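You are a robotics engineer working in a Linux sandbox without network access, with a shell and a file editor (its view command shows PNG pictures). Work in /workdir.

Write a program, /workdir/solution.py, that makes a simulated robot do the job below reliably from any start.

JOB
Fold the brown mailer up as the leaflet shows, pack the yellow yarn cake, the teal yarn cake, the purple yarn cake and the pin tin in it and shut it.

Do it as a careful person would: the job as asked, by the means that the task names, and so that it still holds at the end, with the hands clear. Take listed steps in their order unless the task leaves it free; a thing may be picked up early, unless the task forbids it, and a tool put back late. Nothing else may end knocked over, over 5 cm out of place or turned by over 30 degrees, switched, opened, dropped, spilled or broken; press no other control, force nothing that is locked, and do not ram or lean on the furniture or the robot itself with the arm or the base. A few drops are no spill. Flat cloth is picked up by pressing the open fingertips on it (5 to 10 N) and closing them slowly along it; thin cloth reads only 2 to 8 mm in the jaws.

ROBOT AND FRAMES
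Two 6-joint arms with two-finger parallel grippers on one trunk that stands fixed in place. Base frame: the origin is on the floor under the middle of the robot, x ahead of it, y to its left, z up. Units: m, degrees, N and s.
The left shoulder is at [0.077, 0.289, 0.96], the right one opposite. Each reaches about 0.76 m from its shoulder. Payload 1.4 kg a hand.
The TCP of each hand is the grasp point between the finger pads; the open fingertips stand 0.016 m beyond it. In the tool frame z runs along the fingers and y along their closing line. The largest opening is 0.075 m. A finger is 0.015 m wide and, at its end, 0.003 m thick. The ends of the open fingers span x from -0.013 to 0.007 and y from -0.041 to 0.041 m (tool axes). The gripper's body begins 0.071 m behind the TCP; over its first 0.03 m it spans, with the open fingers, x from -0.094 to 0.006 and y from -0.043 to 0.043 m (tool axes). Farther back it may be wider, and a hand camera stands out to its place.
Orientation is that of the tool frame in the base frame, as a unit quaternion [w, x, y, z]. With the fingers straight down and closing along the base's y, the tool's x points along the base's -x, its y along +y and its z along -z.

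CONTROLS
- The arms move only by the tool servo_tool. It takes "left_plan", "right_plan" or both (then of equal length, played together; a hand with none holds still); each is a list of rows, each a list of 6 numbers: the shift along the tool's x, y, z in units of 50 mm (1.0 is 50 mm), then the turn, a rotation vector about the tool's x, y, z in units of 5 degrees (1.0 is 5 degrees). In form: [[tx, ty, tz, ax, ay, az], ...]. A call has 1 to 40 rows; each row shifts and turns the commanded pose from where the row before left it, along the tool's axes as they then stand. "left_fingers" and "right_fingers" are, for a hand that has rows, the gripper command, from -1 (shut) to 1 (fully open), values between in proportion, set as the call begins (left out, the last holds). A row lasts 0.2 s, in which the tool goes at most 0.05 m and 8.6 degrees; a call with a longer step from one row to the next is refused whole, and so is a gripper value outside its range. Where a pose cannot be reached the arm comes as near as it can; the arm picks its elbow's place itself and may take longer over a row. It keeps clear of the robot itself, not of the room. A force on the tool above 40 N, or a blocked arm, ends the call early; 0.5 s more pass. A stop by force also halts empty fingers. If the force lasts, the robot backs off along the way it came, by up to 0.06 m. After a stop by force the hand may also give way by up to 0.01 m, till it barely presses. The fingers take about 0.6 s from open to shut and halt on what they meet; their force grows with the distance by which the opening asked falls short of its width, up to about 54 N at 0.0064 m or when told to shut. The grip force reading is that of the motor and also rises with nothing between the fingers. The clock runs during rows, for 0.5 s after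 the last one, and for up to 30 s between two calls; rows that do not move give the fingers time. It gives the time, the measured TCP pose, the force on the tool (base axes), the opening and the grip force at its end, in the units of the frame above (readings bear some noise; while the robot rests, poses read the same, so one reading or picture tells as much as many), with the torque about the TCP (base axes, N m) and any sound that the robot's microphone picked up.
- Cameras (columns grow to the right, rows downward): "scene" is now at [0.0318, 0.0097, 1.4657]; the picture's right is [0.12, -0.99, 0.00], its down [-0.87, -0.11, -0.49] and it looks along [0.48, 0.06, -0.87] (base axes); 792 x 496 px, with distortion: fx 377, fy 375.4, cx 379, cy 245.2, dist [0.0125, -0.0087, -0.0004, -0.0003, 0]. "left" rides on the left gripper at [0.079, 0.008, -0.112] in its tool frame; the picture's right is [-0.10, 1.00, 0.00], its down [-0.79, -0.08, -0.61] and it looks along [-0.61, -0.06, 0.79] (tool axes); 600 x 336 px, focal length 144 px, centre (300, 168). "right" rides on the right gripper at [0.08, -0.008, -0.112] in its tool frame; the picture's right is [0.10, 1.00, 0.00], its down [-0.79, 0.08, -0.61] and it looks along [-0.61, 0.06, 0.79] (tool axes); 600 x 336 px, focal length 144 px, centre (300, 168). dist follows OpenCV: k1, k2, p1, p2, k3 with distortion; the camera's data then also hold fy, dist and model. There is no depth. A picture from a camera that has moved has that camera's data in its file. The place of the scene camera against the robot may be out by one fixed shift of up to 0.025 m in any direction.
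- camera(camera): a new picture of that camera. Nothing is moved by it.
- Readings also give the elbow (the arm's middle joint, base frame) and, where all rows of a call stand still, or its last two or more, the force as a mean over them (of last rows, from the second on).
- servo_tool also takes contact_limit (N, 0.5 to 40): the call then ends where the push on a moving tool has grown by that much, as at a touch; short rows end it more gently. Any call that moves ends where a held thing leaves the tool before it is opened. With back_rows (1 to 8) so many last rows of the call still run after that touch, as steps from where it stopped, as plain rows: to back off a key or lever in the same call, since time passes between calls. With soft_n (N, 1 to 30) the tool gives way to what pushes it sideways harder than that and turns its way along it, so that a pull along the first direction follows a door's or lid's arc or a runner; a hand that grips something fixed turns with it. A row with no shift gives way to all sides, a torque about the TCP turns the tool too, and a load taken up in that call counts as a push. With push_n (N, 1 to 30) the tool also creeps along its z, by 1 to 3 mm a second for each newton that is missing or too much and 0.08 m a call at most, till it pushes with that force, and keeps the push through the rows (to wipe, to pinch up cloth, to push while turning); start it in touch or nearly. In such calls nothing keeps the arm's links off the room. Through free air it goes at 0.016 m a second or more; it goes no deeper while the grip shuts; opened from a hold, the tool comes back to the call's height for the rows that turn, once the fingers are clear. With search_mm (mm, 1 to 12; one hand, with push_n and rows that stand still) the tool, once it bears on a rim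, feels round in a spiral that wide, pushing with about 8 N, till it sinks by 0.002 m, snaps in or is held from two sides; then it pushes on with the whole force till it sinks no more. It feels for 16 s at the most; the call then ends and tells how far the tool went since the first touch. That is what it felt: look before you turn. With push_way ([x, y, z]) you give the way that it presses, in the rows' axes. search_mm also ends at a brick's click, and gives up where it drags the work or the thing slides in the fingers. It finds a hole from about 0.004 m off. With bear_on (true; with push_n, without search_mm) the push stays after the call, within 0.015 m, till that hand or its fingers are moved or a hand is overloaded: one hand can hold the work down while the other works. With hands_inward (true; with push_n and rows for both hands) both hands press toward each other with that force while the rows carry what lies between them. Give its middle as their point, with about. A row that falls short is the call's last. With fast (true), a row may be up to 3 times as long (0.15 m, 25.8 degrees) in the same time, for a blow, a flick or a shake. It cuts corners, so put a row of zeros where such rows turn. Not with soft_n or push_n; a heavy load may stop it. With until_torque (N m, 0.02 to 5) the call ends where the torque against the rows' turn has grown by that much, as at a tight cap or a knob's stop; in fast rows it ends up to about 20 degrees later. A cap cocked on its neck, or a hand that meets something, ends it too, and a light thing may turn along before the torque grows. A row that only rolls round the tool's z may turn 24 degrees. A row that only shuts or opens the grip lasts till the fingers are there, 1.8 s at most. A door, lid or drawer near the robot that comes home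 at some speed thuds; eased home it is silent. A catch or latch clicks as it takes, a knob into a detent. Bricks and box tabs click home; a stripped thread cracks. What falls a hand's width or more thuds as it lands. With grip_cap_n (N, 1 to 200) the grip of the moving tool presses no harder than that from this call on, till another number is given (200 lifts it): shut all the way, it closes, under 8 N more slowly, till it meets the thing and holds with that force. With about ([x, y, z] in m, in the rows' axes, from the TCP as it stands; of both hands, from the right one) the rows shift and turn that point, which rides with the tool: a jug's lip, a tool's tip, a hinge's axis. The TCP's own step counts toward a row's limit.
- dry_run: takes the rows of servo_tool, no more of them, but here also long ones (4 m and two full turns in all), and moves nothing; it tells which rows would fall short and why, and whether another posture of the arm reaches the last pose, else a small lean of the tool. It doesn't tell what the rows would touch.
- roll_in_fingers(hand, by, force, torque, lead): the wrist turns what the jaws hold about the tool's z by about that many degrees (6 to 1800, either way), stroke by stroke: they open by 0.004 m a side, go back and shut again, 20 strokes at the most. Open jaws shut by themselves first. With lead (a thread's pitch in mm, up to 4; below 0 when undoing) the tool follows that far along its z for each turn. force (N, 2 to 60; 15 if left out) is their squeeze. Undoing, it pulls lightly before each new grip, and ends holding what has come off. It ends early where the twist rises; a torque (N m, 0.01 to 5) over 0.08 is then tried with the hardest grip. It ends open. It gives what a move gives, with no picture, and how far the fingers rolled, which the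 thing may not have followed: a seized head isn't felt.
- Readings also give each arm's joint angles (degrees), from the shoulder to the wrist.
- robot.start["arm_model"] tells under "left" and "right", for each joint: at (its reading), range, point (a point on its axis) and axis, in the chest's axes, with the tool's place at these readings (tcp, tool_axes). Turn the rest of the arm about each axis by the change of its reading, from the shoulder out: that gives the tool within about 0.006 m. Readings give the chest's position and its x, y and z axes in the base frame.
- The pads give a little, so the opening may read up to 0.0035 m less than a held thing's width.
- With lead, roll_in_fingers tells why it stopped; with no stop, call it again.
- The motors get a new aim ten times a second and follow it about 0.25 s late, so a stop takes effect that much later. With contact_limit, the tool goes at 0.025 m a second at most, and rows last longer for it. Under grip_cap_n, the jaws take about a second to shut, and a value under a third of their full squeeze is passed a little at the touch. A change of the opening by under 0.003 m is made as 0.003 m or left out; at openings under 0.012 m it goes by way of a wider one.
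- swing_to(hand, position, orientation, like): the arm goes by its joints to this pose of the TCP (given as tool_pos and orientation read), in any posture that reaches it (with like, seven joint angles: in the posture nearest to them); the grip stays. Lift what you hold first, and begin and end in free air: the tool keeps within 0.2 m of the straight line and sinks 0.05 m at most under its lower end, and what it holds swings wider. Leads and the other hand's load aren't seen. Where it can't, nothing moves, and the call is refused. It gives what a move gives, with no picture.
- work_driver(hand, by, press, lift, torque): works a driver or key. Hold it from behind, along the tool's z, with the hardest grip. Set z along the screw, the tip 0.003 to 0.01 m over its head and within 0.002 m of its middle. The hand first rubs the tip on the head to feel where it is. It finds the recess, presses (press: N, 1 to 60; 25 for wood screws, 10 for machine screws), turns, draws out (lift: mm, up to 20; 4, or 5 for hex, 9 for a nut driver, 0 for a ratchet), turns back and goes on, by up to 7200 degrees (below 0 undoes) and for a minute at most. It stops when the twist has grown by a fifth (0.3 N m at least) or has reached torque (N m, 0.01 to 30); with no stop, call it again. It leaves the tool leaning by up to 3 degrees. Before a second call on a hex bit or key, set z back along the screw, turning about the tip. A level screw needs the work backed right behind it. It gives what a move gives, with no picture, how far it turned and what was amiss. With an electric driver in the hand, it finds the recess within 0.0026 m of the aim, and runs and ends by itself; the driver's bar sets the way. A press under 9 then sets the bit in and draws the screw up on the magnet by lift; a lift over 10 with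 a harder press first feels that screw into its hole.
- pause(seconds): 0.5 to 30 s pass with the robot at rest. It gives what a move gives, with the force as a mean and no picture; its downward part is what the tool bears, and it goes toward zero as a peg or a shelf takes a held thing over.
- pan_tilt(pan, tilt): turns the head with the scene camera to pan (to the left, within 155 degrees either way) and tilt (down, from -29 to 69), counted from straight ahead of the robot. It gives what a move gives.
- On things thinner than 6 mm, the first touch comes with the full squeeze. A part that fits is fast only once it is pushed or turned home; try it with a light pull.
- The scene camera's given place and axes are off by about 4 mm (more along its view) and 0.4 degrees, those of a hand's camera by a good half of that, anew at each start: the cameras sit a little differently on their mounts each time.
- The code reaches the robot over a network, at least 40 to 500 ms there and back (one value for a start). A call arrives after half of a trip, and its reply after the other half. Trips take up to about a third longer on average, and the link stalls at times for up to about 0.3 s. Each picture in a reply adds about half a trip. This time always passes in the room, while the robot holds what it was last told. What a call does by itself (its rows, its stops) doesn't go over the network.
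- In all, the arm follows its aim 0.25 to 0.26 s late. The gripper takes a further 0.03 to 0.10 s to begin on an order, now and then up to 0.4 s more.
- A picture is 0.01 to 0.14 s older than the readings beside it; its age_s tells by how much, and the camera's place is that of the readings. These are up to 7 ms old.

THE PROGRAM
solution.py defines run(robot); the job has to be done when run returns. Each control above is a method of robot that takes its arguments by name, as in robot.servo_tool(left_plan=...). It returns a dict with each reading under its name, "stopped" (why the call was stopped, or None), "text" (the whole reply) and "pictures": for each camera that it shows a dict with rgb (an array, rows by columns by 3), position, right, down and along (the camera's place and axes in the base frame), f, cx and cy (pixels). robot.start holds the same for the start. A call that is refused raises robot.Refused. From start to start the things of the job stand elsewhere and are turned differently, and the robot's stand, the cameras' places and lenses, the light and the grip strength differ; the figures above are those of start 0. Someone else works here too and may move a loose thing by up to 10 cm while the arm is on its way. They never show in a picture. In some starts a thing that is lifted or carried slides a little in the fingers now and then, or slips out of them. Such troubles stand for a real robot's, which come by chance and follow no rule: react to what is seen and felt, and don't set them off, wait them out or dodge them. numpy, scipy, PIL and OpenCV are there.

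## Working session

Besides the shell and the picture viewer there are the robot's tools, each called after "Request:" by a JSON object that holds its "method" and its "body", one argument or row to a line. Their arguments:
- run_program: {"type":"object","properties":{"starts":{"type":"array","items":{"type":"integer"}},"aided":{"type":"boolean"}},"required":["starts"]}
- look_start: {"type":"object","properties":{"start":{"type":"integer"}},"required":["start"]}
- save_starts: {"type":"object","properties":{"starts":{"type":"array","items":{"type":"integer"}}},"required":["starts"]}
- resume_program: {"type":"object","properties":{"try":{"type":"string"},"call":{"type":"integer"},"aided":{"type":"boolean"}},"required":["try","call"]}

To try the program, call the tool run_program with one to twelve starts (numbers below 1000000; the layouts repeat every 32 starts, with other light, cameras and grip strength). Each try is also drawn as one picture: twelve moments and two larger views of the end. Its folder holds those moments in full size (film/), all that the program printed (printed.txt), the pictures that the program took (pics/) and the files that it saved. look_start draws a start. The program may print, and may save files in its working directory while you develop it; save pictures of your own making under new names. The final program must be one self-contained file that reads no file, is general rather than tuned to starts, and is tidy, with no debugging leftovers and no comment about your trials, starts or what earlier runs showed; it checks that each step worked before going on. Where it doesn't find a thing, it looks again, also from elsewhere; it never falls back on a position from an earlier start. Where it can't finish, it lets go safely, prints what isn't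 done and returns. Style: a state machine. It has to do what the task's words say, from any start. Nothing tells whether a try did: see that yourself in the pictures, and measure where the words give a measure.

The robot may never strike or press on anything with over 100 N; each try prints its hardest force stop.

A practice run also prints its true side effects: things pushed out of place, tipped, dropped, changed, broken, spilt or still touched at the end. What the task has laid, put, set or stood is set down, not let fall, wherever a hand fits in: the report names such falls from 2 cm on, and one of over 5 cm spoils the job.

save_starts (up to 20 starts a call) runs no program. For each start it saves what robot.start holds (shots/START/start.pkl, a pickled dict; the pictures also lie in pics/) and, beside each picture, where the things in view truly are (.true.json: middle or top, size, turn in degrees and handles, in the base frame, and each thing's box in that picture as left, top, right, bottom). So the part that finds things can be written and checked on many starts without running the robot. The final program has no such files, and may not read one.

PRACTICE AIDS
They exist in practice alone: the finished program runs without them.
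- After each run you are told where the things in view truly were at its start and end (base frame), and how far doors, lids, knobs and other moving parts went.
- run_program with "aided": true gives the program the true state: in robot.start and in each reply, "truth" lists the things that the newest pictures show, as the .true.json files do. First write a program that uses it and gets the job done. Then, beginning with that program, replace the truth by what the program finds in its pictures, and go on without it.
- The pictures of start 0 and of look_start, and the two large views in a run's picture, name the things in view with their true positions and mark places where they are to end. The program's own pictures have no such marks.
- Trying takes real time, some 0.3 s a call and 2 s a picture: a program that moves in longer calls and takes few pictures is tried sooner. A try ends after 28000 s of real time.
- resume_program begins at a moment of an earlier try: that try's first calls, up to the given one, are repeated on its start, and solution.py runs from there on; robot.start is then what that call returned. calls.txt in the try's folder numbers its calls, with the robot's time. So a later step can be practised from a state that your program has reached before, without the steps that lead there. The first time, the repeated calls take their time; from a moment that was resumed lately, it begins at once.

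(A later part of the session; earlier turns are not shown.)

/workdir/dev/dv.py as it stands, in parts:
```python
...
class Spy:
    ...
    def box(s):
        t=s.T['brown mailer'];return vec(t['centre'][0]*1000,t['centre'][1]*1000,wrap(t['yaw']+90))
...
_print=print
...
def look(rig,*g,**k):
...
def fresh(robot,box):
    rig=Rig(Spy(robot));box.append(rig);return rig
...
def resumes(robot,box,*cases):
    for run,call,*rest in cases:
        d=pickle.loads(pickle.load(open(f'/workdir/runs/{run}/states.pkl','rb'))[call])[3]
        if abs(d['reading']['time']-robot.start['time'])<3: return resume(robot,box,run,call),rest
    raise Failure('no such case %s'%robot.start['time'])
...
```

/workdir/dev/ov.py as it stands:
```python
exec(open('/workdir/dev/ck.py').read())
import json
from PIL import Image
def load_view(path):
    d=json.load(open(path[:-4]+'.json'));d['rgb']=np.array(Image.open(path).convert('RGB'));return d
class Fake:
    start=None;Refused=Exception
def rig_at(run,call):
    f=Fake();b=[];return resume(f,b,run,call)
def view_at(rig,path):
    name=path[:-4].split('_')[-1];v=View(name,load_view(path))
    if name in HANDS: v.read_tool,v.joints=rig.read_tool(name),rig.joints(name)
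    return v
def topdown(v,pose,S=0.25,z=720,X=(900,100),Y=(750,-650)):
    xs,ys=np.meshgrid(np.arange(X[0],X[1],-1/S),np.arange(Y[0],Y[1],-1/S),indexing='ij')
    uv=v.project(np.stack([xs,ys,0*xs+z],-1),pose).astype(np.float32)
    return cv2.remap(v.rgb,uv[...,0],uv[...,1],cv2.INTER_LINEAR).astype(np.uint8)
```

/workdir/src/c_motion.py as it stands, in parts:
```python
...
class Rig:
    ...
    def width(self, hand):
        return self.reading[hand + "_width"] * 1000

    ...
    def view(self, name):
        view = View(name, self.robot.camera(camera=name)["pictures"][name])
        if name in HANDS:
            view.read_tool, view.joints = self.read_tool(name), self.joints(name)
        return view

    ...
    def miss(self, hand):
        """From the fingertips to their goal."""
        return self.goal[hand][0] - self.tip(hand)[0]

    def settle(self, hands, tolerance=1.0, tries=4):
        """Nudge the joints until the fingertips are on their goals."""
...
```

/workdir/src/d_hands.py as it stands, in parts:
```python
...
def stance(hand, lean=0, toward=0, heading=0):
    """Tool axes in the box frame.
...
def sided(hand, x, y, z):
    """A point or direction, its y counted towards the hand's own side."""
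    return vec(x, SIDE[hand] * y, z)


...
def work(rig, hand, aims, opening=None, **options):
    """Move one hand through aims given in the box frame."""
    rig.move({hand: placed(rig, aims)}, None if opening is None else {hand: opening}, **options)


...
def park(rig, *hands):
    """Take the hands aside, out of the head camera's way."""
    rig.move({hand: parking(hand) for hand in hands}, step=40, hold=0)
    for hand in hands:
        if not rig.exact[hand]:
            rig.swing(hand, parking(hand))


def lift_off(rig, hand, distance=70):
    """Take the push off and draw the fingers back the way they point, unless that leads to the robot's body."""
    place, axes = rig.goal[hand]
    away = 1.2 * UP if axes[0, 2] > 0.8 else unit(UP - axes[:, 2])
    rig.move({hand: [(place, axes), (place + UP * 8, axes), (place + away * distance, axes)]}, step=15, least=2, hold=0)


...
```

```bash
cd /workdir; cat solution.py; awk '/^def pry\(/,/^SCOOP/' old/build_1426.py; cat dev/t13.py; ls runs | tail -30; cat src/b_worlds.py
```

```text
exec(open('/workdir/dev/dv.py').read())
def probe(rig,hand,crease,length,axes,lv=0,d=5,bias=1.5,share=.4,top=14,pic=False):
    outward, span, wide,press = sided(hand, 0, 1, 0), length - d, length + 10,18
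    level, corner = -132 / length+lv, UP * (CARD / 2 + 6.5 * abs(axes[2, 0]))
    closing = axes[:, 1] * np.sign(axes[:, 1] @ outward)
    def aim(height, angle, down=0, share=0):
        lever = rx(SIDE[hand] * angle)
        arm = lever @ (corner + outward * (d-bias) + closing * span / 2)
        torque = np.cross(arm, down * UP) * share
        return crease + UP * (CARD / 2 + height) + arm, lever @ axes, np.r_[-down * UP, torque]
    out=[]
    def say(see=True):
        o,F=rig.belief.box();p,R=rig.tip(hand);cl=R[:,1]*np.sign(R[:,1]@F@outward)
        s=f"w{rig.width(hand):.1f} f{rig.reading[hand+'_finger_force']:.1f} r{np.arcsin(cl[2])/RAD:.1f} my{(F.T@rig.miss(hand))[1]:.1f} z{rig.reading[hand+'_ft_force'][2]:.0f}"
        if see: rig.view('right');s+=f" W{rig.robot.fresh.get('right wing')}"
        out.append(s)
    work(rig, hand, aim(20, level), wide, step=30, grip_cap_n=200)
    work(rig, hand, aim(6, level), step=8)
    rig.settle([hand], 1, 3)
    work(rig, hand, [aim(0, level, 4), aim(0, level, 7), aim(0, level, press, share)], step=3, least=2);say(pic)
    work(rig, hand, aim(0, level, press, share), span - 1.5, hold=3,steady=True);say(pic)
    for a in (0,4,8,top):
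        work(rig, hand, aim(0, a, press, 1), least=3, hold=1,steady=True);say(a>0)
    work(rig, hand, aim(0, level, press, 1), least=3, hold=1,steady=True)
    work(rig, hand, aim(3, level), wide, least=4)
    log(lv,d,bias,' | '.join(out))
@dev
def run(robot,box):
    rig,r=resumes(robot,box,('122_start149',121,0))
    for k in (dict(pic=True),dict(lv=-2),dict(d=2),dict(bias=4)):
        probe(rig,'right',sided('right',168,87.2,0),43.8,stance('right',30),top=11,**k)
def pry(rig, hand, crease, outward, length, axes, tilt):
    """Raise a flap a little: one finger pins the card at its crease, the other levers its edge up."""
    hinge, span, press = np.cross(outward, UP), length + 3, 19
    level, wide = -132 / span, span + 10
    corner = UP * 6.5 * abs(axes[2, 0])
    closing = axes[:, 1] * np.sign(axes[:, 1] @ outward)

    def aim(height, angle, opening, down=0, share=0):
        lever, behind = turn(hinge * angle), 5 if opening > span else 3
        place = crease + UP * (CARD + height) - outward * behind + lever @ (corner + closing * opening / 2)
        force = -down * (UP + 0.2 * outward * bool(share))
        return place, lever @ axes, np.r_[force, np.cross(outward * span * share / 2, down * UP)]

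    work(rig, hand, aim(35, level, wide), wide, step=30)
    work(rig, hand, aim(6, level, wide), step=8)
    rig.settle([hand], 1, 3)
    work(rig, hand, [aim(0, level, wide, 4), aim(0, level, wide, 7)], step=3)
    work(rig, hand, aim(0, level, span, press, 0.6), 0, least=4, hold=6, grip_cap_n=8)
    work(rig, hand, aim(0, level + 2, span, press, 1), least=3, hold=0)
    work(rig, hand, aim(0, tilt, span, press, 1), step=8, hold=6)
    work(rig, hand, aim(25, tilt - 5, span), rig.width(hand) + 4, step=10, grip_cap_n=200)


def pry_flap(rig, hand, name):
    """Lift a flap's edge off the table, so that a finger gets under it later."""
    lean = np.interp(SIDE[hand] * rig.belief["box"][1], (-100, -30), (20, 0))
    crease, outward, length, axes, tilts, least = {
        "front": ((-54, 35, 0), (-1, 0, 0), 52.5, stance(hand, 0, 90, 90), (34, 38), 20),
        "wing": ((168, 87.2, 0), (0, 1, 0), 43.8, stance(hand, 30), (32,), 9),
        "inner": ((0, 158.1, 0), (0, 1, 0), 50.4, stance(hand, lean), (42,), 9)}[name.split()[-1]]
    for tilt in tilts:
        pry(rig, hand, sided(hand, *crease), sided(hand, *outward), length, axes, tilt)
    lift_off(rig, hand, 40)
    park(rig, hand)
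    check_crease(rig, name, least, sum(tilts) / 2.5, 0)


def raise_back(rig):
    """Scoop the lid up by its wing, which raises the back wall, and then crease that wall from behind."""
    hand, scoop = "right", stance("right", 62, 75, -15)

    def under(x, y, z):
        return touching(sided(hand, x, y, z), UP, scoop, 72, -UP)

    def lifted(angle, radius, y=64):
        return bend({}, "back", angle, 54 + radius, -y, ry(-min(0.5 * angle, 40)) @ scoop, opening=72, finger=-UP)

    def pushed(angle, radius=46, y=68, toward=90, extra=0):
        return bend({}, "back", angle, 54 + radius, -y, stance(hand, 52, toward, toward - 90), 50, extra)

    rest = rig.belief.angles()["back"]
    hold_down(rig, "left", -25, 30, stance("left", 42, 0, 90))
    if rest < 30:
        work(rig, hand, under(150, 165, 40), 72, step=30)
        work(rig, hand, under(150, 143, 0.5), step=10)
        work(rig, hand, [under(150, 110, 0.5), (*under(148, 64, 1.5), sided(hand, 0, -1.5, 0))], step=6)
        rising = (10, 92), (25, 85), (40, 78), (57, 70), (75, 65), (90, 62), (105, 62)
        work(rig, hand, [lifted(*stage) for stage in rising], step=8, hold=10)
        work(rig, hand, [lifted(75, 65), lifted(50, 70)[:2], lifted(35, 80)[:2], lifted(35, 80, 150)[:2]], step=12)
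    else:
        work(rig, hand, above(pushed(6, 95, 190, 80), 50), 0, step=30)
    work(rig, hand, pushed(6, 95, 160, 80), 0, step=12)
    work(rig, hand, [pushed(6, 95, toward=80), pushed(30, 65), pushed(55, 52)] +
         [pushed(angle) for angle in (75, 90, 105, 120, STOP)], step=10)
    work(rig, hand, pushed(STOP, extra=3), least=3, hold=30)
    work(rig, hand, [pushed(120), pushed(100)[:2], pushed(65)[:2], pushed(55, 60, 170)[:2]], step=12)
    lift_off(rig, hand)
    lift_off(rig, "left")
    park(rig, *HANDS)
    check_crease(rig, "back", 62, 75, 50, 25, 0)


def swing_front(rig):
    """Pinch the front wall and turn it about its crease, as far as the raised lid leaves room for the hand."""
    hand, rest = "right", rig.belief.angles()["front"]
    first = max(60, rest + 10)
    inward, up = ry(first) @ UP, ry(first) @ vec(-1, 0, 0)
    edge = on_panel({"front": rest}, "front", -106.5, -58)
    depth = min(22, (edge[2] - 11) / up[2])
    across = depth * np.tan((first - rest) * RAD)

    def gripping(angle):
        return on_panel({"front": angle}, "front", depth - 106.5, -58), ry(angle - 90) @ stance(hand, 35, 90, 90)

    around, axes = edge + inward * (across / 2 + 3) - up * depth, gripping(first)[1]
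    work(rig, hand, (around - axes[:, 2] * 55, axes), across + 24, step=30)
    work(rig, hand, (around, axes), step=8)
    rig.settle([hand], 2, 2)
    work(rig, hand, gripping(first), 0, least=4, hold=4, grip_cap_n=30)
    work(rig, hand, [(*gripping(angle), -UP) for angle in (80, 95, 108)], step=15, hold=20)
    work(rig, hand, [gripping(angle) for angle in (90, 65)], step=15, hold=0)
    work(rig, hand, gripping(63), 24, grip_cap_n=200)
    lift_off(rig, hand)
    park(rig, hand)
    check_crease(rig, "front", 48, 60, 30)


def crease_front(rig):
    """Press the front wall over to its stop from outside."""
    hand = "right"

    def pushed(angle, extra=0):
        axes = stance(hand, 45, np.interp(angle, (60, 100), (55, 90)), 90)
        return bend({}, "front", angle, -96, -32, axes, 55, extra)

    work(rig, hand, above(pushed(38), 50), 0, step=30)
    hold_down(rig, "left", 10, 25, stance("left", 42, 90, 90))
    work(rig, hand, pushed(38), step=10)
    work(rig, hand, [pushed(angle) for angle in (60, 80, 100, 120, STOP)], step=8)
    work(rig, hand, pushed(STOP, extra=10), least=3, hold=50)
    work(rig, hand, [pushed(120), pushed(100)[:2], pushed(72)[:2]], step=12)
    lift_off(rig, hand)
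    lift_off(rig, "left")
    park(rig, *HANDS)
    check_crease(rig, "front", 62, 80, 55)
    rig.shape["front"] = 76  # seen edge-on from the head, it shows no more than that it has passed the check


def hold_front(rig, hand):
    """Pinch the front wall and press it on the table: that holds the mailer and keeps the wall upright."""
    grip = front_grip(hand, rig.belief.angles()["front"])
    pinch(rig, hand, above(grip, 55), grip, 28, 20)
    work(rig, hand, (*front_grip(hand, 87), -8 * UP), least=3)
    look_held(rig, {"front": 87})


EAR_STANCES = {"front": (vec(38, 55, 90), vec(48, 100, 90)), "back": (vec(22, 62, -83), vec(31, 60, -74))}
EAR_APPROACHES = {"front": [(-10, 36, 38)], "back": [(12, 40, 40), (12, 32, 6), (8, 8, 2)]}
EAR_PATH = ((-26, 18), (0, 18), (30, 18), (60, 18), (90, 18), (112, 18), (STOP, 17), (115, 16), (95, 16), (62, 16))


def push_flap(rig, hand, approach, aims, settle=False):
    """Fold a small flap over with the shut fingertips.

    The approach counts from the first aim; the last three aims let the flap spring back.
    """
    way = [(aims[0][0] + sided(hand, *offset), aims[0][1]) for offset in approach]
    work(rig, hand, way[0], 0, step=25, hold=1)
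    work(rig, hand, way[1:] + aims[:1], step=12, hold=0)
    work(rig, hand, aims[1:-3], step=8, hold=0)
    if settle:
        rig.settle([hand], 1.5, 3)
    rig.reading = rig.robot.pause(seconds=5)
    work(rig, hand, aims[-3:], step=8)
    lift_off(rig, hand)


def fold_ears(rig, hand):
    """Fold both ears of one side in while the other hand holds the front wall."""
    hold_front(rig, OTHER[hand])
    for wall, way in (("back", 1), ("front", -1)):
        first, last = EAR_STANCES[wall]
        aims = [bend(rig.belief.angles(), f"{hand} {wall} ear", angle, way * (54 + height),
                     SIDE[hand] * np.interp(angle, (100, STOP), (129, 133)),
                     stance(hand, *first + (last - first) * np.clip(angle / 90, 0, 1)),
                     rest=0 if i < 7 else 80, extra=wall == "front" and angle == STOP)
                for i, (angle, height) in enumerate(EAR_PATH)]
        push_flap(rig, hand, EAR_APPROACHES[wall], aims)
    park(rig, hand)
    let_go(rig, OTHER[hand])
    rig.shape.update({"back": min(rig.shape["back"], 72), hand + " front ear": 90})
    check_crease(rig, hand + " back ear", 60, 82, 40, 0)


def rolled(hand, outer, roll):
    """The creases of a side: the outer wall's, and the two at its top, which share the roll."""
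    rim = np.interp(roll, (25, 90), (0, 35))
    return {hand + " outer": outer, hand + " rim": rim, hand + " inner": roll - rim}


def side_aim(hand, outer, roll, radius, tilt, lean, opening, finger, force=0.8):
    """The aim at which one fingertip holds the side so far rolled up, bearing on its inner wall."""
    frame, shift = panel_frames(rolled(hand, outer, roll))[hand + " inner"]
    axes = rx(-SIDE[hand] * tilt) @ stance(hand, lean)
    place = frame @ sided(hand, 0, 158.1 + radius, 0) + shift
    return *touching(place, -frame[:, 2], axes, opening, sided(hand, 0, finger, 0)), force * frame[:, 2]


def raise_side(rig, hand, most):
    """Scoop a side up until its outer wall stands; it sinks back about half way."""
    def under(y, z):
        return touching(sided(hand, 0, y, z), UP, rx(-SIDE[hand] * 62) @ stance(hand, 18), 60, -UP)

    rising = (10, 22, 18), (25, 28, 18), (45, 36, 20), (68, 46, 24), (most, 56, 28)
    hold_front(rig, OTHER[hand])
    work(rig, hand, under(228, 40), 60, step=30)
    work(rig, hand, under(222, 1.5), step=10)
    work(rig, hand, under(190, 1.5), step=6)
    work(rig, hand, [side_aim(hand, outer, roll, 30, 62, lean, 60, 1) for outer, roll, lean in rising], step=8, hold=20)
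    work(rig, hand, [side_aim(hand, outer, roll, 30, 62, 28, 60, 1, 0) for outer, roll in ((68, 46), (50, 38), (30, 30))],
         step=10)
    lift_off(rig, hand)
    park(rig, hand)
    let_go(rig, OTHER[hand])
    rig.shape[hand + " inner"] = 20
    check_crease(rig, hand + " outer", 32, 47, 20, 0)


def ear_grip(hand, back, ear=90):
    """The pose in which the fingers pinch a folded back ear."""
    name = hand + " back ear"
    frame, shift = panel_frames({"back": back, name: ear})[name]
    square = panel_frames({"back": 90, name: 90})[name][0]
    return frame @ sided(hand, 84, 123, CARD / 2) + shift, frame @ square.T @ stance(hand, 48)


def hold_back_ear(rig, hand):
    """Pinch a back ear, which lets the hand hold the mailer down and draw the back wall upright."""
    angles = rig.belief.angles()
    grip = ear_grip(hand, angles["back"], angles[hand + " back ear"])
    pinch(rig, hand, above(grip, 60), grip, 30, 20)
    work(rig, hand, (*ear_grip(hand, 78), -7 * UP), least=3)
    look_held(rig, {"back": 78, hand + " back ear": 90})


def hold_side(rig, hand):
    """Pinch a finished side wall and press it on the table."""
    grip = sided(hand, -7, 94.8, 41), stance(hand, 57)
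    pinch(rig, hand, (grip[0] + vec(-8, 0, 80), grip[1]), grip, 30, 15, 10)
    work(rig, hand, (*grip, -7 * UP), least=3)
    look(rig)


ROLL = [  # the outer wall's angle, the roll, the hand's tilt and lean, its opening
    [(40, 24, 50, 36, 48), (57, 24, 48, 38, 48), (75, 28, 42, 40, 48), (88, 45, 36, 42, 48), (89, 70, 30, 42, 48),
     (90, 92, 22, 42, 48), (90, 108, 15, 42, 48)],
    [(90, 130, 8, 42, 40)], [(90, 148, 3, 42, 31)]]
TWISTS = (10, 1000), (17, 1500), (24, 1800), (32, 2000)  # the pinch's turn, and its torque (N mm)


def twist_aim(hand, twist, down, torque):
    """The aim of a pinch on the doubled side wall that is turned inwards by this angle.

    The outer pad bears on the wall's top while the inner fingertip drags the inner wall down.
    """
    sine, cosine, thick = np.sin(twist * RAD), np.cos(twist * RAD), 9.8
    axes = rx(SIDE[hand] * twist) @ stance(hand, 38)
    depth = (22 + thick * sine) / cosine
    opening = thick * cosine + depth * sine
    place = sided(hand, 0, 99.7 - thick, 57.6 - depth) + sided(hand, 0, cosine, sine) * opening / 2
    return place, axes, vec(0, 0, -down, SIDE[hand] * torque, 0, 0)


def roll_side(rig, hand, first):
    """Roll an inner wall over the ears, pinch the doubled wall and twist it till the tabs click into the floor.

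    A second grip and twist then drives them all the way in.
    """
    holder, clicks = OTHER[hand], rig.clicks
    (hold_back_ear if first else hold_side)(rig, holder)
    start = side_aim(hand, 25, 24, 37, 50, 36, 48, -1)[:2]
    work(rig, hand, above(start, 60), 48, step=30)
    work(rig, hand, start, step=15)
    for stage in ROLL:
        work(rig, hand, [side_aim(hand, outer, roll, 37, tilt, lean, opening, -1, 2 if 40 < roll < 120 else 1)
                         for outer, roll, tilt, lean, opening in stage], stage[-1][4], step=8, hold=3)
        if first and stage is ROLL[0]:
            work(rig, holder, (*ear_grip(holder, 89), -7 * UP), least=3)
    for grip in range(3):
        if grip > 1 and rig.clicks > clicks:
            break
        work(rig, hand, twist_aim(hand, 5, 2, 0), 22, least=4, hold=3, grip_cap_n=200)
        work(rig, hand, twist_aim(hand, 5, 6, 400), 0, hold=8)
        if not grip:
            let_go(rig, holder)
        work(rig, hand, [twist_aim(hand, twist, 12, torque) for twist, torque in TWISTS], least=3, hold=8 if grip else 25)
        work(rig, hand, twist_aim(hand, 26, 6, 600), 0, least=4, hold=3, grip_cap_n=15)
        work(rig, hand, twist_aim(hand, 10, 2, 0), 0, least=4, hold=1)
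< truncated lines 300-393 >
    place, axes = rig.goal[hand]
    rig.move({hand: [(place - axes[:, 2] * 50, axes), (place - axes[:, 2] * 50 + UP * 45, axes)]}, step=15)
    park(rig, hand)
    let_go(rig, OTHER[hand])
    tuck = look_from_side(rig, {"tuck": 62}, {"tuck": 35}, {"tuck": 5})["tuck"]
    if tuck < 50:
        raise Failure(f"the tuck flap stands at {tuck:.0f} degrees only")


def lid_aim(hand, lid, tilt, opening, force):
    """The aim at which the rear fingertip presses the lid down."""
    corner = on_panel({**TRAY, "lid": lid}, "lid", 178, SIDE[hand] * 10, 0)
    axes = ry(-tilt) @ stance(hand, 38, 90, 90)
    return corner + 6.5 * axes[:, 0] * np.sign(axes[2, 0]) - ry(-tilt)[:, 0] * opening / 2, axes, -force * UP


def lid_angle(rig):
    """Look how far the lid is down."""
    guesses = ({"lid": lid, "tuck": tuck} for lid, tuck in ((90, 90), (68, 103), (45, 68), (22, 68), (2, 64)))
    return look_from_side(rig, *guesses)["lid"]


def press_lid(rig, hand, opening):
    """Press on the lid, harder if it sticks, until it is down; hold it there to set its crease."""
    for force in (8, 14, 20):
        work(rig, hand, lid_aim(hand, 91, -6, opening, force), least=3)
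        rig.reading = rig.robot.pause(seconds=7)
        if rig.miss(hand)[2] > -2:
            break
    work(rig, hand, lid_aim(hand, 90, -6, opening, 0), least=3)
    lift_off(rig, hand)
    park(rig, hand)


def tuck_in(rig, hand):
    """Roll the tuck flap under between the fingers, lower it behind the front wall and let it spring against it."""
    rest = lid_angle(rig)
    if rest > 55 and rig.shape["tuck"] > 84:
        return
    if rest > 32:
        raise Failure("the lid hangs too low for the fingers to roll its tuck flap under")
    arrange(rig, LOCKED)
    hold_side(rig, OTHER[hand])
    first = tuck_aim(hand, rest, 50, rest - 10, 46, -1, 62)
    work(rig, hand, above(first, 60), 46, step=30)
    work(rig, hand, first, step=8)
    rig.settle([hand], 1, 3)
    for lid, tuck, tilt in ((6, 65, -12), (7, 80, -14), (7, 97, -17), (8, 114, -20)):
        work(rig, hand, tuck_aim(hand, rest + lid, tuck, rest + tilt, 46, -1, 62), step=6)
    last = tuck_aim(hand, rest + 9, 116, rest - 20, STRADDLE, -1, 62)
    work(rig, hand, last, STRADDLE, hold=3)
    work(rig, hand, (*last[:2], -UP), least=3)
    let_go(rig, OTHER[hand])
    work(rig, hand, [(*tuck_aim(hand, lid, 118, lid - 28, STRADDLE, -1, 62)[:2], -1.5 * UP)
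                     for lid in (max(25, rest + 10), 42, 55, 67, 77)], step=8)
    for lid, tilt, opening in ((79, 36, STRADDLE), (82, 20, 37), (84, 0, 39), (88, -6, 54)):
        work(rig, hand, lid_aim(hand, lid, tilt, opening, 6), opening, step=8)
    press_lid(rig, hand, 54)
    if lid_angle(rig) < 55 or rig.shape["tuck"] < 84:
        raise Failure("the tuck flap did not go in behind the front wall")


def shut_lid(rig, hand):
    """Press the lid again if it still stands proud of the walls."""
    if rig.shape["lid"] < 85:
        touch = lid_aim(hand, rig.shape["lid"], -6, 0, 0)
        work(rig, hand, above(touch, 40), 0, step=30)
        work(rig, hand, touch, step=8)
        press_lid(rig, hand, 0)
        if lid_angle(rig) < 85:
            raise Failure(f"the lid stands at {rig.shape['lid']:.0f} degrees only")


# ---------------------------------------------------------------- the state machine

STATES = {  # for each state: the stage whose work place it needs, its action and the action's arguments
    "find the blank": (None, survey),
    "gauge the arms": (None, calibrate),
    "gauge the arms at the work place": (FLAT, calibrate),
    "lift the front edge": (FLAT, pry_flap, "right", "front"),
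    "lift the lid's edge": (FLAT, pry_flap, "right", "right wing"),
    "lift the right edge": (FLAT, pry_flap, "right", "right inner"),
    "lift the left edge": (FLAT, pry_flap, "left", "left inner"),
    "raise the back wall": (FLAT, raise_back),
    "raise the front wall": (RAISED, swing_front),
    "crease the front wall": (RAISED, crease_front),
    "fold the right ears in": (RAISED, fold_ears, "right"),
    "fold the left ears in": (RAISED, fold_ears, "left"),
    "raise the left wall": (RAISED, raise_side, "left", 76),
    "raise the right wall": (RAISED, raise_side, "right", 88),
    "roll the right wall over": (RAISED, roll_side, "right", True),
    "roll the left wall over": (LOCKED, roll_side, "left", False),
    **{f"pack the {count} thing": (LOCKED, pack) for count in ("first", "second", "third", "fourth")},
    "fold the left wing": (LOCKED, fold_wing, "left"),
    "fold the right wing": (LOCKED, fold_wing, "right"),
    "fold the tuck flap": (LOCKED, crease_tuck, "left"),
    "tuck the lid in": (None, tuck_in, "left"),
    "press the lid shut": (None, shut_lid, "left"),
}
TRIES = 4


def withdraw(rig):
    """Put down what is carried, take all push off, let go and park both hands."""
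    if rig.carried and holds(rig, rig.carried[0]):
        hand, _, grip = rig.carried
        rig.goal[hand] = rig.tip(hand)
        haul(rig, [above(rig.tip(hand), 15), above(grip, max(40, rig.tip(hand)[0][2] - grip[0][2]))], step=15)
        set_down(rig, grip)
    rig.carried = None
    for hand in HANDS:
        if np.linalg.norm(rig.tip(hand)[0] - parking(hand)[0]) > 30:
            rig.goal[hand] = rig.tip(hand)
            let_go(rig, hand, min(75, rig.width(hand) + 20))


def play(rig, todo):
    """Go through the states in order; one that fails is entered again once the hands are clear."""
    failures = 0
    while todo and failures < TRIES:
        stage, action, *arguments = STATES[todo[0]]
        try:
            if failures:
                withdraw(rig)
            if stage is not None:
                arrange(rig, stage)
            action(rig, *arguments)
            todo, failures = todo[1:], 0
        except (Failure, rig.robot.Refused) as trouble:
            print(f"Could not {todo[0]}: {trouble}")
            failures += 1
    if todo:
        try:
            withdraw(rig)
        except (Failure, rig.robot.Refused) as trouble:
            print(f"Could not take the hands away: {trouble}")
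        print("Not done: " + "; ".join(todo))
    else:
        print("The mailer is folded, packed and shut.")


def run(robot):
    play(Rig(robot), list(STATES))
exec(open('/workdir/dev/ov.py').read())
import re
for run in sys.argv[1:]:
    S=pickle.load(open(f'runs/{run}/states.pkl','rb'));L=open(f'runs/{run}/log.txt').read().split('\n')
    for i,l in enumerate(L):
        if '>> lift' in l and 'pry' in L[i+1]:
            c0=int(re.match(r'\[(\d+)',l)[1]);out=[];h='left' if 'left edge' in l else 'right'
            for c in range(c0,c0+13):
                if c not in S: continue
                r=rig_at(run,c)
                if r.push[h][2]>-6: continue
                o,F=r.belief.box();p,R=r.tip(h);w=r.width(h);outw=F@(vec(-1,0,0) if 'front' in l else sided(h,0,1,0))
                cl=R[:,1]*np.sign(R[:,1]@outw)
                out.append(f"roll{np.arcsin(cl[2])/RAD:5.1f} pin{(p-cl*w/2-o)[2]:4.1f} out{(p+cl*w/2-o)[2]:4.1f} w{w:4.1f} f{r.reading[h+'_finger_force']:4.1f}")
            print(l[-16:],L[i+1][12],' | '.join(out))
106_start65
107_start65
108_start65
109_start65
110_start66
111_start100
111_start111
112_start100
112_start109
112_start111
112_start96
113_start111
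114_start111
115_start111
116_start111
117_start111
118_start111
119_start111
120_start111
121_start111
122_start128
122_start132
122_start149
122_start159
123_start159
124_start149
125_start149
126_start149
127_start149
128_start149


# ---------------------------------------------------------------- finding things

RADIUS = 21.0
THINGS = {  # height, and hue against the table's: log(red / green), log(green / blue)
    "pin tin": (20, (0.03, 0.08)),
    "purple yarn cake": (28, (0.66, -0.73)),
    "yellow yarn cake": (28, (0.25, 1.42)),
    "teal yarn cake": (28, (-1.1, -0.07)),
}
BROWN = (0.16, 0.24)


class Plan:
    """A view flattened onto a level plane (rows along x, columns along y), its colours set against the table's."""

    def __init__(self, view, pose, height, centre, half, cell):
        xs, ys = (middle + np.arange(-span, span + 0.1, cell) for middle, span in zip(centre, half))
        self.cell = cell
        self.points = np.stack(np.meshgrid(xs, ys, [height], indexing="ij"), -1)[:, :, 0]
        self.pixels = view.project(self.points, pose)
        self.seen = view.inside(self.pixels, 1) & ((self.points - pose[0]) @ pose[1][:, 2] > 20)
        shade = np.log((sample(view.rgb, self.pixels) + 4) / (table_colour(view, pose, height) + 4))
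        self.hue, self.light = shade[..., :2] - shade[..., 1:], shade[..., 1]

    def like(self, hue, tolerance, darkest=-9):
        return self.seen & (np.linalg.norm(self.hue - hue, axis=-1) < tolerance) & (self.light > darkest)

    def brown(self):
        return self.like(BROWN, 0.12, -1.3)

    def bare(self):
        return self.like((0, 0), 0.07, -0.8)


def match_mailer(view, belief, centre, half, yaws):
    """The place and yaw at which the mailer, folded as it is believed to be, best covers what is brown."""
    pose, size = belief.camera(view), 380
    plan = Plan(view, pose, belief["table"][0], centre, np.add(half, size), 4)
    evidence = plan.brown().astype(np.float32) - plan.bare()
    pose = belief.camera_on_box(view)
    model = Plan(view, pose, 0, (0, 0), (size, size), 4)
    outline = sample(draw_mailer(view, pose, panel_frames(belief.angles()), 1), model.pixels) * model.seen
    pattern = (2.0 * outline - cv2.dilate(outline, np.ones((11, 11)))).astype(np.float32)
    best = []
    for yaw in yaws:
        turned = cv2.warpAffine(pattern, cv2.getRotationMatrix2D((size / 4, size / 4), yaw, 1), pattern.shape)
        _, score, _, (column, row) = cv2.minMaxLoc(cv2.matchTemplate(evidence, turned, cv2.TM_CCORR))
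        best.append((score, *plan.points[row + size // 4, column + size // 4, :2], yaw))
    return vec(*max(best)[1:])


def centroid(points):
    """The middle and the area of the convex hull of these pixels."""
    moments = cv2.moments(cv2.convexHull(points.astype(np.float32)))
    area = max(moments["m00"], 1e-6)
    return vec(moments["m10"], moments["m01"]) / area, area


def find_yarn(pose, plan, allowed, height, hue):
    """Where a yarn cake stands: its blob of colour is matched with the outline of a cylinder."""
    mask = cv2.medianBlur((plan.like(hue, 0.5 * np.linalg.norm(hue)) & allowed).astype(np.uint8), 3)
    count, labels, stats, _ = cv2.connectedComponentsWithStats(cv2.dilate(mask, np.ones((3, 3))))
    if count < 2:
        return None
    blob = (labels == 1 + stats[1:, cv2.CC_STAT_AREA].argmax()) & (mask > 0)
    middle, area = centroid(plan.points[blob][:, :2])
    around = np.array([(*rz(angle)[:2, 0] * (RADIUS - 1), z) for angle in range(0, 360, 15) for z in (2, height - 1)])
    level = plan.points[0, 0, 2]
    foot = vec(*middle, level - height)
    for _ in range(3):
        rays = foot + around - pose[0]
        modelled, full = centroid((pose[0] + rays * (level - pose[0][2]) / rays[:, 2:])[:, :2])
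        foot[:2] += middle - modelled
    return foot[:2] if 0.6 < area / full < 1.6 else None


def find_tin(plan, allowed, hue):
    """Where the tin stands: its lid is a pale disc with dark lettering and a darker ring all round it."""
    light = cv2.GaussianBlur(plan.light, (0, 0), 1 / plan.cell)

    def ring(image, radius):
        return np.array([np.roll(image, np.round(rz(angle)[:2, 0] * radius / plan.cell).astype(int), (0, 1))
                         for angle in np.arange(0, 360, 22.5)])

    lid = ring(light, 16)
    steps = np.minimum(lid - np.min([ring(light, radius) for radius in (20, 22, 24)], axis=0), 0.4)
    pale = ring(plan.like(hue, 0.25, -0.8), 16).mean(0) > 0.8
    lettered = np.median(lid, axis=0) - cv2.blur(light, (14 // plan.cell + 1,) * 2) > 0.02
    even = np.ptp(np.percentile(lid, (20, 80), axis=0), axis=0) < 0.15
    clear = (np.abs(ring(light, 36) - ring(light, 42)) < 0.12).mean(0) > 0.4
    score = np.where(allowed & pale & lettered & even & clear, np.percentile(steps, 20, axis=0) + steps.mean(0), 0) / 2
    near = np.linalg.norm(plan.points - plan.points.reshape(-1, 3)[score.argmax()], axis=-1) < 6
    weight = np.maximum(score - 0.8 * score.max(), 0) * near
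    return np.average(plan.points[near][:, :2], axis=0, weights=weight[near]) if score.max() > 0.135 else None


def find_thing(view, belief, site, name, centre=(450, 0), half=(300, 600)):
    """The foot of a thing that stands on the table within this window, or None."""
    (height, hue), pose, table = THINGS[name], belief.camera(view), belief["table"][0]
    plan = Plan(view, pose, table + height, centre[:2], half, 2 if half[0] > 150 else 1)
    allowed = (site.inland(plan.points) > -15) & (site.off_leaflet(plan.points) > -5)
    place = find_tin(plan, allowed, hue) if name == "pin tin" else find_yarn(pose, plan, allowed, height, hue)
    return None if place is None else vec(*place, table)


def find_table(view, belief):
    """How far the table reaches towards the robot (x) and to the right (y); beyond lies a darker, grained floor."""
    plan = Plan(view, belief.camera(view), belief["table"][0], (400, -50), (260, 550), 2)
    grain = cv2.blur(np.abs(plan.light - cv2.blur(plan.light, (5, 5))), (5, 5))
    top = (plan.bare() & (grain < 0.02)).astype(float) - (~plan.brown() & ((grain > 0.03) | (plan.light < -1)))
    xs, ys = plan.points[:, 0, 0], plan.points[0, :, 1]

    def edge(profile, places):
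        rise = np.convolve(profile, np.r_[np.ones(12), -np.ones(12)], "valid")
        return places[rise.argmax() + 12]

    front = edge(top[xs < 400][:, np.abs(ys - 100) < 350].mean(1), xs)
    return front, edge(top[(xs > front) & (xs < front + 120)][:, ys < -200].mean(0), ys)


def find_leaflet(view, belief):
    """The near right corner of the leaflet's stand and its yaw, from the large brown drawing in that corner."""
    plan = Plan(view, belief.camera(view), belief["table"][0], (680, 250), (220, 350), 2)
    mailer = draw_mailer(view, belief.camera_on_box(view), panel_frames(belief.angles()), 1)
    mask = plan.like((0.22, 0.32), 0.22, -1.8) & (sample(cv2.dilate(mailer, np.ones((7, 7))), plan.pixels) == 0)
    count, labels, stats, _ = cv2.connectedComponentsWithStats(cv2.medianBlur(mask.astype(np.uint8), 5))
    wide = [i for i in range(1, count) if stats[i, cv2.CC_STAT_AREA] * plan.cell ** 2 > 7500]
    if not wide:
        return None
    drawing = min((plan.points[labels == i] for i in wide), key=lambda points: points[:, :2].mean())
    yaws = np.arange(-25, 30, 0.5)
    depths = [drawing @ rz(yaw)[:, 0] for yaw in yaws]
    yaw = yaws[np.argmax([np.sum(np.clip(np.percentile(depth, 0.3) + 6 - depth, 0, 6)) for depth in depths])]
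    local = drawing @ rz(yaw)
    near = np.percentile(local[:, 0], 0.3)
    right = np.percentile(local[local[:, 0] < near + 20, 1], 1)
    return rz(yaw) @ vec(near - 17, right - 22, belief["table"][0]), yaw
```

```bash
cd /workdir; cat > dev/p_pry.py <<'E'
exec(open('/workdir/dev/dv.py').read())
def probe(rig,hand,name,crease,length,axes,tilt,d=-1,bias=1.5,cap=7,end=4,inw=0.1,low=5):
    outward, span, wide,press = sided(hand, 0, 1, 0), length - d, length + 12,18
    level, corner = -132 / length, UP * (CARD / 2 + 6.5 * abs(axes[2, 0]))
    closing = axes[:, 1] * np.sign(axes[:, 1] @ outward)
    def aim(height, angle, down=0, share=0):
        lever = rx(SIDE[hand] * angle)
        arm = lever @ (corner + outward * (d-bias) + closing * span / 2)
        torque = np.cross(arm, down * UP) * share
        return crease + UP * (CARD / 2 + height) + arm, lever @ axes, np.r_[-down * (UP+inw*outward), torque]
    out=[]
    def say(see=True):
        o,F=rig.belief.box();p,R=rig.tip(hand);cl=R[:,1]*np.sign(R[:,1]@F@outward)
        s=f"d{length-rig.width(hand):.1f} f{rig.reading[hand+'_finger_force']:.1f} r{np.arcsin(cl[2])/RAD:.0f} my{(F.T@rig.miss(hand))[1]:.1f}"
        if see: rig.view(hand);s+=f" W{rig.robot.fresh.get(name)}"
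        out.append(s)
    work(rig, hand, aim(35, level), wide, step=30, grip_cap_n=200)
    work(rig, hand, aim(6, level), step=8)
    rig.settle([hand], 1, 3)
    work(rig, hand, [aim(0, level, 4), aim(0, level, low)], step=3, least=2);say(0)
    work(rig, hand, aim(0, level, low), span, hold=2);say(0)
    work(rig, hand, aim(0, level, press, 0.4), least=3);say(0)
    work(rig, hand, aim(0, level, press, 0.4), length-end, hold=4,steady=True,grip_cap_n=cap);say(0)
    work(rig, hand, aim(0, level + 2, press, 1), least=3, hold=0, steady=True)
    for a in (tilt/3,tilt*2/3,tilt):
        work(rig, hand, aim(0, a, press, 1), step=8, hold=1,steady=True);say()
    work(rig, hand, aim(0, tilt, press, 1), step=8, hold=10,steady=True);say()
    work(rig, hand, aim(3, tilt), wide, least=4, grip_cap_n=200)
    lift_off(rig,hand);park(rig,hand);rig.view('scene')
    _print(name,d,cap,' | '.join(out),'rest',rig.robot.fresh.get(name))
E
cat > solution.py <<'E'
exec(open('/workdir/dev/p_pry.py').read())
@dev
def run(robot,box):
    rig,r=resumes(robot,box,('122_start149',121,0))
    probe(rig,'right','right wing',sided('right',168,87.2,0),43.8,stance('right',32),32)
    probe(rig,'right','right inner',sided('right',0,158.1,0),50.4,stance('right',0),42)
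    probe(rig,'left','left inner',sided('left',0,158.1,0),50.4,stance('left',np.interp(rig.belief["box"][1], (-100, -30), (20, 0))),42)
    probe(rig,'right','right back ear',sided('right',75,95,0),49,stance('right',15),32)
E
grep -n "pry\|Could\|>> lift" runs/122_start149/log.txt | head -20
```

```text
22:[121] t221 >> lift the lid's edge
23:   pry held False ['38.5:5', '38.1:4', '37.1:0']
25:Could not lift the lid's edge: the right wing stands at -1 degrees only
27:[135] t249 >> lift the lid's edge
28:   pry held False ['39.2:7', '38.8:5', '37.4:0']
30:Could not lift the lid's edge: the right wing stands at -1 degrees only
32:[148] t275 >> lift the lid's edge
33:   pry held False ['39.5:7', '39.2:6', '37.8:0']
35:Could not lift the lid's edge: the right wing stands at -1 degrees only
37:[162] t303 >> lift the lid's edge
38:   pry held False ['38.5:4', '38.1:4', '36.7:0']
40:Could not lift the lid's edge: the right wing stands at -1 degrees only
```

Request:
{"method": "resume_program", "body": {
  "try": "122_start149",
  "call": 121,
  "aided": true
}}

```text
start 149: the program ran to its end; ended at 350 s after 83 calls; force stops 0; side effects: none; picture: runs/129_start149/film.png
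truly, at the start (base frame, m): brown mailer middle [0.438, -0.264, 0.721], turned -15.0 degrees; yellow yarn cake middle [0.37, -0.434, 0.734], turned 167.0 degrees; brown mailer inside top [0.439, -0.26, 0.723], turned -15.0 degrees; teal yarn cake middle [0.576, -0.459, 0.734], turned 64.0 degrees; purple yarn cake middle [0.356, 0.023, 0.734], turned -97.0 degrees; pin tin middle [0.33, 0.092, 0.73], turned -118.0 degrees; brown mailer left front ear middle [0.303, -0.309, 0.721], turned to -0.0 degrees (shut 90.0, open 0.0); brown mailer front wall middle [0.417, -0.342, 0.721], turned to 0.0 degrees (shut 90.0, open 0.0); brown mailer left lid wing middle [0.378, -0.081, 0.721], turned to 0.0 degrees (shut 90.0, open 0.0); brown mailer left outer wall middle [0.318, -0.231, 0.721], turned to -0.0 degrees (shut 90.0, open 0.0); brown mailer left wall top middle [0.289, -0.224, 0.721], turned to -0.0 degrees (shut 90.0, open 0.0); brown mailer left back ear middle [0.345, -0.157, 0.721], turned to 0.0 degrees (shut 90.0, open 0.0); brown mailer left inner wall middle [0.261, -0.216, 0.721], turned to -0.0 degrees (shut 90.0, open 0.0); brown mailer lid middle [0.48, -0.11, 0.721], turned to -0.0 degrees (shut 90.0, open 0.0); brown mailer tuck flap middle [0.5, -0.038, 0.721], turned to -0.0 degrees (shut 90.0, open 0.0); brown mailer right front ear middle [0.532, -0.372, 0.721], turned to -0.0 degrees (shut 90.0, open 0.0)
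truly, at the end (base frame, m): brown mailer middle [0.38, -0.105, 0.722], turned -87.0 degrees; yellow yarn cake middle [0.37, -0.434, 0.734], turned 167.0 degrees; brown mailer inside top [0.384, -0.105, 0.723], turned -87.0 degrees; teal yarn cake middle [0.576, -0.459, 0.734], turned 64.0 degrees; purple yarn cake middle [0.311, -0.391, 0.734], turned -81.0 degrees; pin tin middle [0.402, 0.351, 0.73], turned -117.0 degrees; brown mailer right inner wall middle [0.39, -0.287, 0.731], turned to 21.1 degrees (shut 90.0, open 0.0); brown mailer right front ear middle [0.307, -0.228, 0.722], turned to 0.1 degrees (shut 90.0, open 0.0); brown mailer right wall top middle [0.388, -0.26, 0.722], turned to 0.7 degrees (shut 90.0, open 0.0); brown mailer right outer wall middle [0.387, -0.23, 0.722], turned to 0.0 degrees (shut 90.0, open 0.0); brown mailer right back ear middle [0.466, -0.219, 0.722], turned to 0.0 degrees (shut 90.0, open 0.0); brown mailer front wall middle [0.3, -0.11, 0.722], turned to 0.0 degrees (shut 90.0, open 0.0); brown mailer left inner wall middle [0.371, 0.078, 0.727], turned to 13.0 degrees (shut 90.0, open 0.0); brown mailer right lid wing middle [0.546, -0.202, 0.726], turned to 12.1 degrees (shut 90.0, open 0.0); brown mailer back wall middle [0.461, -0.101, 0.722], turned to -0.0 degrees (shut 90.0, open 0.0); brown mailer left wall top middle [0.372, 0.049, 0.722], turned to -0.6 degrees (shut 90.0, open 0.0)
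truly, parts that move: brown mailer left front ear turns from 90 (shut) to 0 (open) degrees: -0 at the start, -0 to -0 on the way, 0 at the end; brown mailer front wall turns from 90 (shut) to 0 (open) degrees: 0 at the start, 0 to 0 on the way, 0 at the end; brown mailer left lid wing turns from 90 (shut) to 0 (open) degrees: 0 at the start, 0 to 0 on the way, 0 at the end; brown mailer left outer wall turns from 90 (shut) to 0 (open) degrees: -0 at the start, -0.3 to 0.1 on the way, 0.1 at the end; brown mailer left wall top turns from 90 (shut) to 0 (open) degrees: -0 at the start, -0.9 to 0.7 on the way, -0.6 at the end; brown mailer left back ear turns from 90 (shut) to 0 (open) degrees: 0 at the start, 0 to 0 on the way, 0 at the end; brown mailer left inner wall turns from 90 (shut) to 0 (open) degrees: -0 at the start, -0 to 31.2 on the way, 13 at the end; brown mailer lid turns from 90 (shut) to 0 (open) degrees: -0 at the start, -0 to -0 on the way, 0 at the end
right wing -1 7 d-11.8 f0.0 r-3 my-0.3 | d-1.3 f3.6 r-3 my-0.1 | d-1.3 f3.8 r-3 my-1.4 | d1.5 f6.4 r-3 my-0.3 | d1.5 f5.0 r10 my-0.6 W14.1 | d3.9 f10.0 r21 my-0.5 W24.6 | d4.3 f8.0 r32 my-1.0 W35.0 | d4.3 f7.7 r32 my-1.0 W35.1 rest 12.0
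right inner -1 7 d-11.9 f0.1 r-3 my-0.9 | d-1.4 f1.1 r-3 my0.1 | d-1.0 f0.9 r-3 my-0.6 | d1.1 f10.7 r-3 my0.0 | d1.4 f8.2 r13 my-0.8 W15.5 | d1.8 f6.1 r27 my-1.5 W29.6 | d3.9 f0.1 r41 my-1.4 W44.6 | d3.9 f0.1 r42 my-1.4 W44.7 rest 21.1
left inner -1 7 d-12.6 f0.5 r-2 my-3.3 | d-1.4 f4.4 r-2 my-2.9 | d-1.4 f4.1 r-2 my-3.5 | d-1.4 f4.3 r-2 my-3.5 | d1.4 f7.4 r14 my-3.4 W16.5 | d1.8 f5.8 r28 my-2.8 W31.2 | d4.9 f0.1 r41 my2.0 W12.8 | d4.9 f0.0 r41 my2.0 W12.8 rest 12.9
right back ear -1 7 d-13.6 f0.1 r-3 my-1.1 | d-0.3 f0.0 r-2 my2.4 | d-0.7 f0.4 r-2 my1.1 | d3.2 f0.6 r-2 my2.8 | d3.9 f0.0 r11 my2.3 W0.0 | d4.2 f0.0 r21 my2.6 W0.0 | d4.2 f0.0 r32 my2.4 W0.0 | d4.2 f0.1 r32 my2.5 W0.0 rest 0.0
END call 204
```

```bash
cd /workdir; cat > dev/p_pry.py <<'E'
exec(open('/workdir/dev/dv.py').read())
def probe(rig,hand,name,crease,length,axes,tilt,d=3.5,bias=1.5,inw=0.15,share=.4,lv=0):
    outward, span, wide,press = sided(hand, 0, 1, 0), length - d, length + 10,18
    level, corner = -132 / length+lv, UP * (CARD / 2 + 6.5 * abs(axes[2, 0]))
    closing = axes[:, 1] * np.sign(axes[:, 1] @ outward)
    def aim(height, angle, down=0, share=0):
        lever = rx(SIDE[hand] * angle)
        arm = lever @ (corner + outward * (d-bias) + closing * span / 2)
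        torque = np.cross(arm, down * UP) * share
        return crease + UP * (CARD / 2 + height) + arm, lever @ axes, np.r_[-down * (UP+inw*outward*(share>0)*max(0,1-max(angle,0)/30)), torque]
    out=[]
    def say(see=True):
        o,F=rig.belief.box();p,R=rig.tip(hand);cl=R[:,1]*np.sign(R[:,1]@F@outward)
        s=f"d{length-rig.width(hand):.1f} f{rig.reading[hand+'_finger_force']:.1f} r{np.arcsin(cl[2])/RAD:.0f} my{(F.T@rig.miss(hand))[1]:.1f}"
        if see: rig.view(hand);s+=f" W{rig.robot.fresh.get(name)}"
        out.append(s)
    work(rig, hand, aim(35, level), wide, step=30, grip_cap_n=200)
    work(rig, hand, aim(6, level), step=8)
    rig.settle([hand], 1, 3)
    work(rig, hand, [aim(0, level, 4), aim(0, level, 7), aim(0, level, press, share)], step=3, least=2);say(0)
    work(rig, hand, aim(0, level, press, share), span - 1.5, hold=3, steady=True);say(0)
    work(rig, hand, aim(0, level + 2, press, 1), least=3, hold=0, steady=True)
    for a in (tilt/3,tilt*2/3,tilt):
        work(rig, hand, aim(0, a, press, 1), step=8, hold=1,steady=True);say()
    work(rig, hand, aim(0, tilt, press, 1), step=8, hold=10,steady=True)
    work(rig, hand, aim(3, tilt), wide, least=4, grip_cap_n=200)
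    lift_off(rig,hand);park(rig,hand);rig.view('scene')
    _print(name,d,' | '.join(out),'rest',rig.robot.fresh.get(name));look(rig,{name:13})
def all_(rig,**k):
    probe(rig,'right','right wing',sided('right',168,87.2,0),43.8,stance('right',32),32,**k)
    probe(rig,'left','left wing',sided('left',168,87.2,0),43.8,stance('left',35),32,**k)
    probe(rig,'right','right back ear',sided('right',75,95,0),49,stance('right',15),32,**k)
    probe(rig,'left','left back ear',sided('left',75,95,0),49,stance('left',25),32,**k)
    probe(rig,'right','right inner',sided('right',0,158.1,0),50.4,stance('right',0),42,**k)
    probe(rig,'left','left inner',sided('left',0,158.1,0),50.4,stance('left',np.interp(rig.belief["box"][1], (-100, -30), (20, 0))),42,**k)
E
cat > solution.py <<'E'
exec(open('/workdir/dev/p_pry.py').read())
@dev
def run(robot,box):
    rig,r=resumes(robot,box,('122_start149',121,0))
    all_(rig)
E
```

```text
(no output)
```

Request:
{"method": "resume_program", "body": {
  "try": "122_start149",
  "call": 121,
  "aided": true
}}

```text
start 149: the program ran to its end; ended at 335 s after 74 calls; force stops 0; side effects: none; picture: runs/130_start149/film.png
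truly, at the start (base frame, m): brown mailer middle [0.438, -0.264, 0.721], turned -15.0 degrees; yellow yarn cake middle [0.37, -0.434, 0.734], turned 167.0 degrees; brown mailer inside top [0.439, -0.26, 0.723], turned -15.0 degrees; teal yarn cake middle [0.576, -0.459, 0.734], turned 64.0 degrees; purple yarn cake middle [0.356, 0.023, 0.734], turned -97.0 degrees; pin tin middle [0.33, 0.092, 0.73], turned -118.0 degrees; brown mailer left front ear middle [0.303, -0.309, 0.721], turned to -0.0 degrees (shut 90.0, open 0.0); brown mailer front wall middle [0.417, -0.342, 0.721], turned to 0.0 degrees (shut 90.0, open 0.0); brown mailer left lid wing middle [0.378, -0.081, 0.721], turned to 0.0 degrees (shut 90.0, open 0.0); brown mailer left outer wall middle [0.318, -0.231, 0.721], turned to -0.0 degrees (shut 90.0, open 0.0); brown mailer left wall top middle [0.289, -0.224, 0.721], turned to -0.0 degrees (shut 90.0, open 0.0); brown mailer left back ear middle [0.345, -0.157, 0.721], turned to 0.0 degrees (shut 90.0, open 0.0); brown mailer left inner wall middle [0.261, -0.216, 0.721], turned to -0.0 degrees (shut 90.0, open 0.0); brown mailer lid middle [0.48, -0.11, 0.721], turned to -0.0 degrees (shut 90.0, open 0.0); brown mailer tuck flap middle [0.5, -0.038, 0.721], turned to -0.0 degrees (shut 90.0, open 0.0); brown mailer right front ear middle [0.532, -0.372, 0.721], turned to -0.0 degrees (shut 90.0, open 0.0)
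truly, at the end (base frame, m): brown mailer middle [0.375, -0.102, 0.722], turned -88.0 degrees; yellow yarn cake middle [0.37, -0.434, 0.734], turned 167.0 degrees; brown mailer inside top [0.379, -0.102, 0.723], turned -88.0 degrees; teal yarn cake middle [0.576, -0.459, 0.734], turned 64.0 degrees; purple yarn cake middle [0.311, -0.391, 0.734], turned -81.0 degrees; pin tin middle [0.402, 0.351, 0.73], turned -117.0 degrees; brown mailer left back ear middle [0.449, 0.019, 0.726], turned to 11.9 degrees (shut 90.0, open 0.0); brown mailer left outer wall middle [0.37, 0.023, 0.722], turned to 0.0 degrees (shut 90.0, open 0.0); brown mailer left wall top middle [0.368, 0.053, 0.722], turned to -0.0 degrees (shut 90.0, open 0.0); brown mailer left lid wing middle [0.531, 0.01, 0.725], turned to 10.4 degrees (shut 90.0, open 0.0); brown mailer left inner wall middle [0.367, 0.082, 0.722], turned to 0.0 degrees (shut 90.0, open 0.0); brown mailer back wall middle [0.455, -0.099, 0.722], turned to -0.0 degrees (shut 90.0, open 0.0); brown mailer lid middle [0.534, -0.096, 0.722], turned to 0.1 degrees (shut 90.0, open 0.0); brown mailer left front ear middle [0.291, 0.013, 0.722], turned to 0.0 degrees (shut 90.0, open 0.0); brown mailer front wall middle [0.295, -0.106, 0.722], turned to 0.0 degrees (shut 90.0, open 0.0); brown mailer tuck flap middle [0.609, -0.092, 0.722], turned to 0.1 degrees (shut 90.0, open 0.0)
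truly, parts that move: brown mailer left front ear turns from 90 (shut) to 0 (open) degrees: -0 at the start, -0 to -0 on the way, 0 at the end; brown mailer front wall turns from 90 (shut) to 0 (open) degrees: 0 at the start, 0 to 0 on the way, 0 at the end; brown mailer left lid wing turns from 90 (shut) to 0 (open) degrees: 0 at the start, 0 to 31.8 on the way, 10.4 at the end; brown mailer left outer wall turns from 90 (shut) to 0 (open) degrees: -0 at the start, -0 to -0 on the way, 0 at the end; brown mailer left wall top turns from 90 (shut) to 0 (open) degrees: -0 at the start, -0 to -0 on the way, -0 at the end; brown mailer left back ear turns from 90 (shut) to 0 (open) degrees: 0 at the start, 0 to 35.1 on the way, 11.9 at the end; brown mailer left inner wall turns from 90 (shut) to 0 (open) degrees: -0 at the start, -0 to -0 on the way, 0 at the end; brown mailer lid turns from 90 (shut) to 0 (open) degrees: -0 at the start, -0 to 0.1 on the way, 0.1 at the end
right wing 3.5 d-9.8 f0.1 r-3 my-2.1 | d3.9 f6.2 r-3 my-2.9 | d3.9 f6.6 r10 my-2.7 W13.2 | d3.9 f6.4 r20 my-2.6 W23.0 | d5.7 f0.1 r32 my-2.2 W2.8 rest 5.3
left wing 3.5 d-10.4 f0.2 r-2 my-1.7 | d2.9 f10.7 r-3 my-0.4 | d3.5 f6.7 r11 my-0.6 W14.1 | d4.3 f14.1 r21 my-0.6 W24.5 | d4.6 f12.0 r29 my-1.9 W31.5 rest None
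right back ear 3.5 d-10.2 f0.0 r-3 my-1.6 | d3.2 f10.7 r-3 my-2.6 | d3.2 f9.6 r10 my-2.5 W13.3 | d3.2 f9.6 r20 my-2.4 W23.6 | d3.5 f8.3 r31 my-2.2 W34.1 rest 11.4
FAILURE the left hand cannot reach [445.  13. 742.]
END call 195
```

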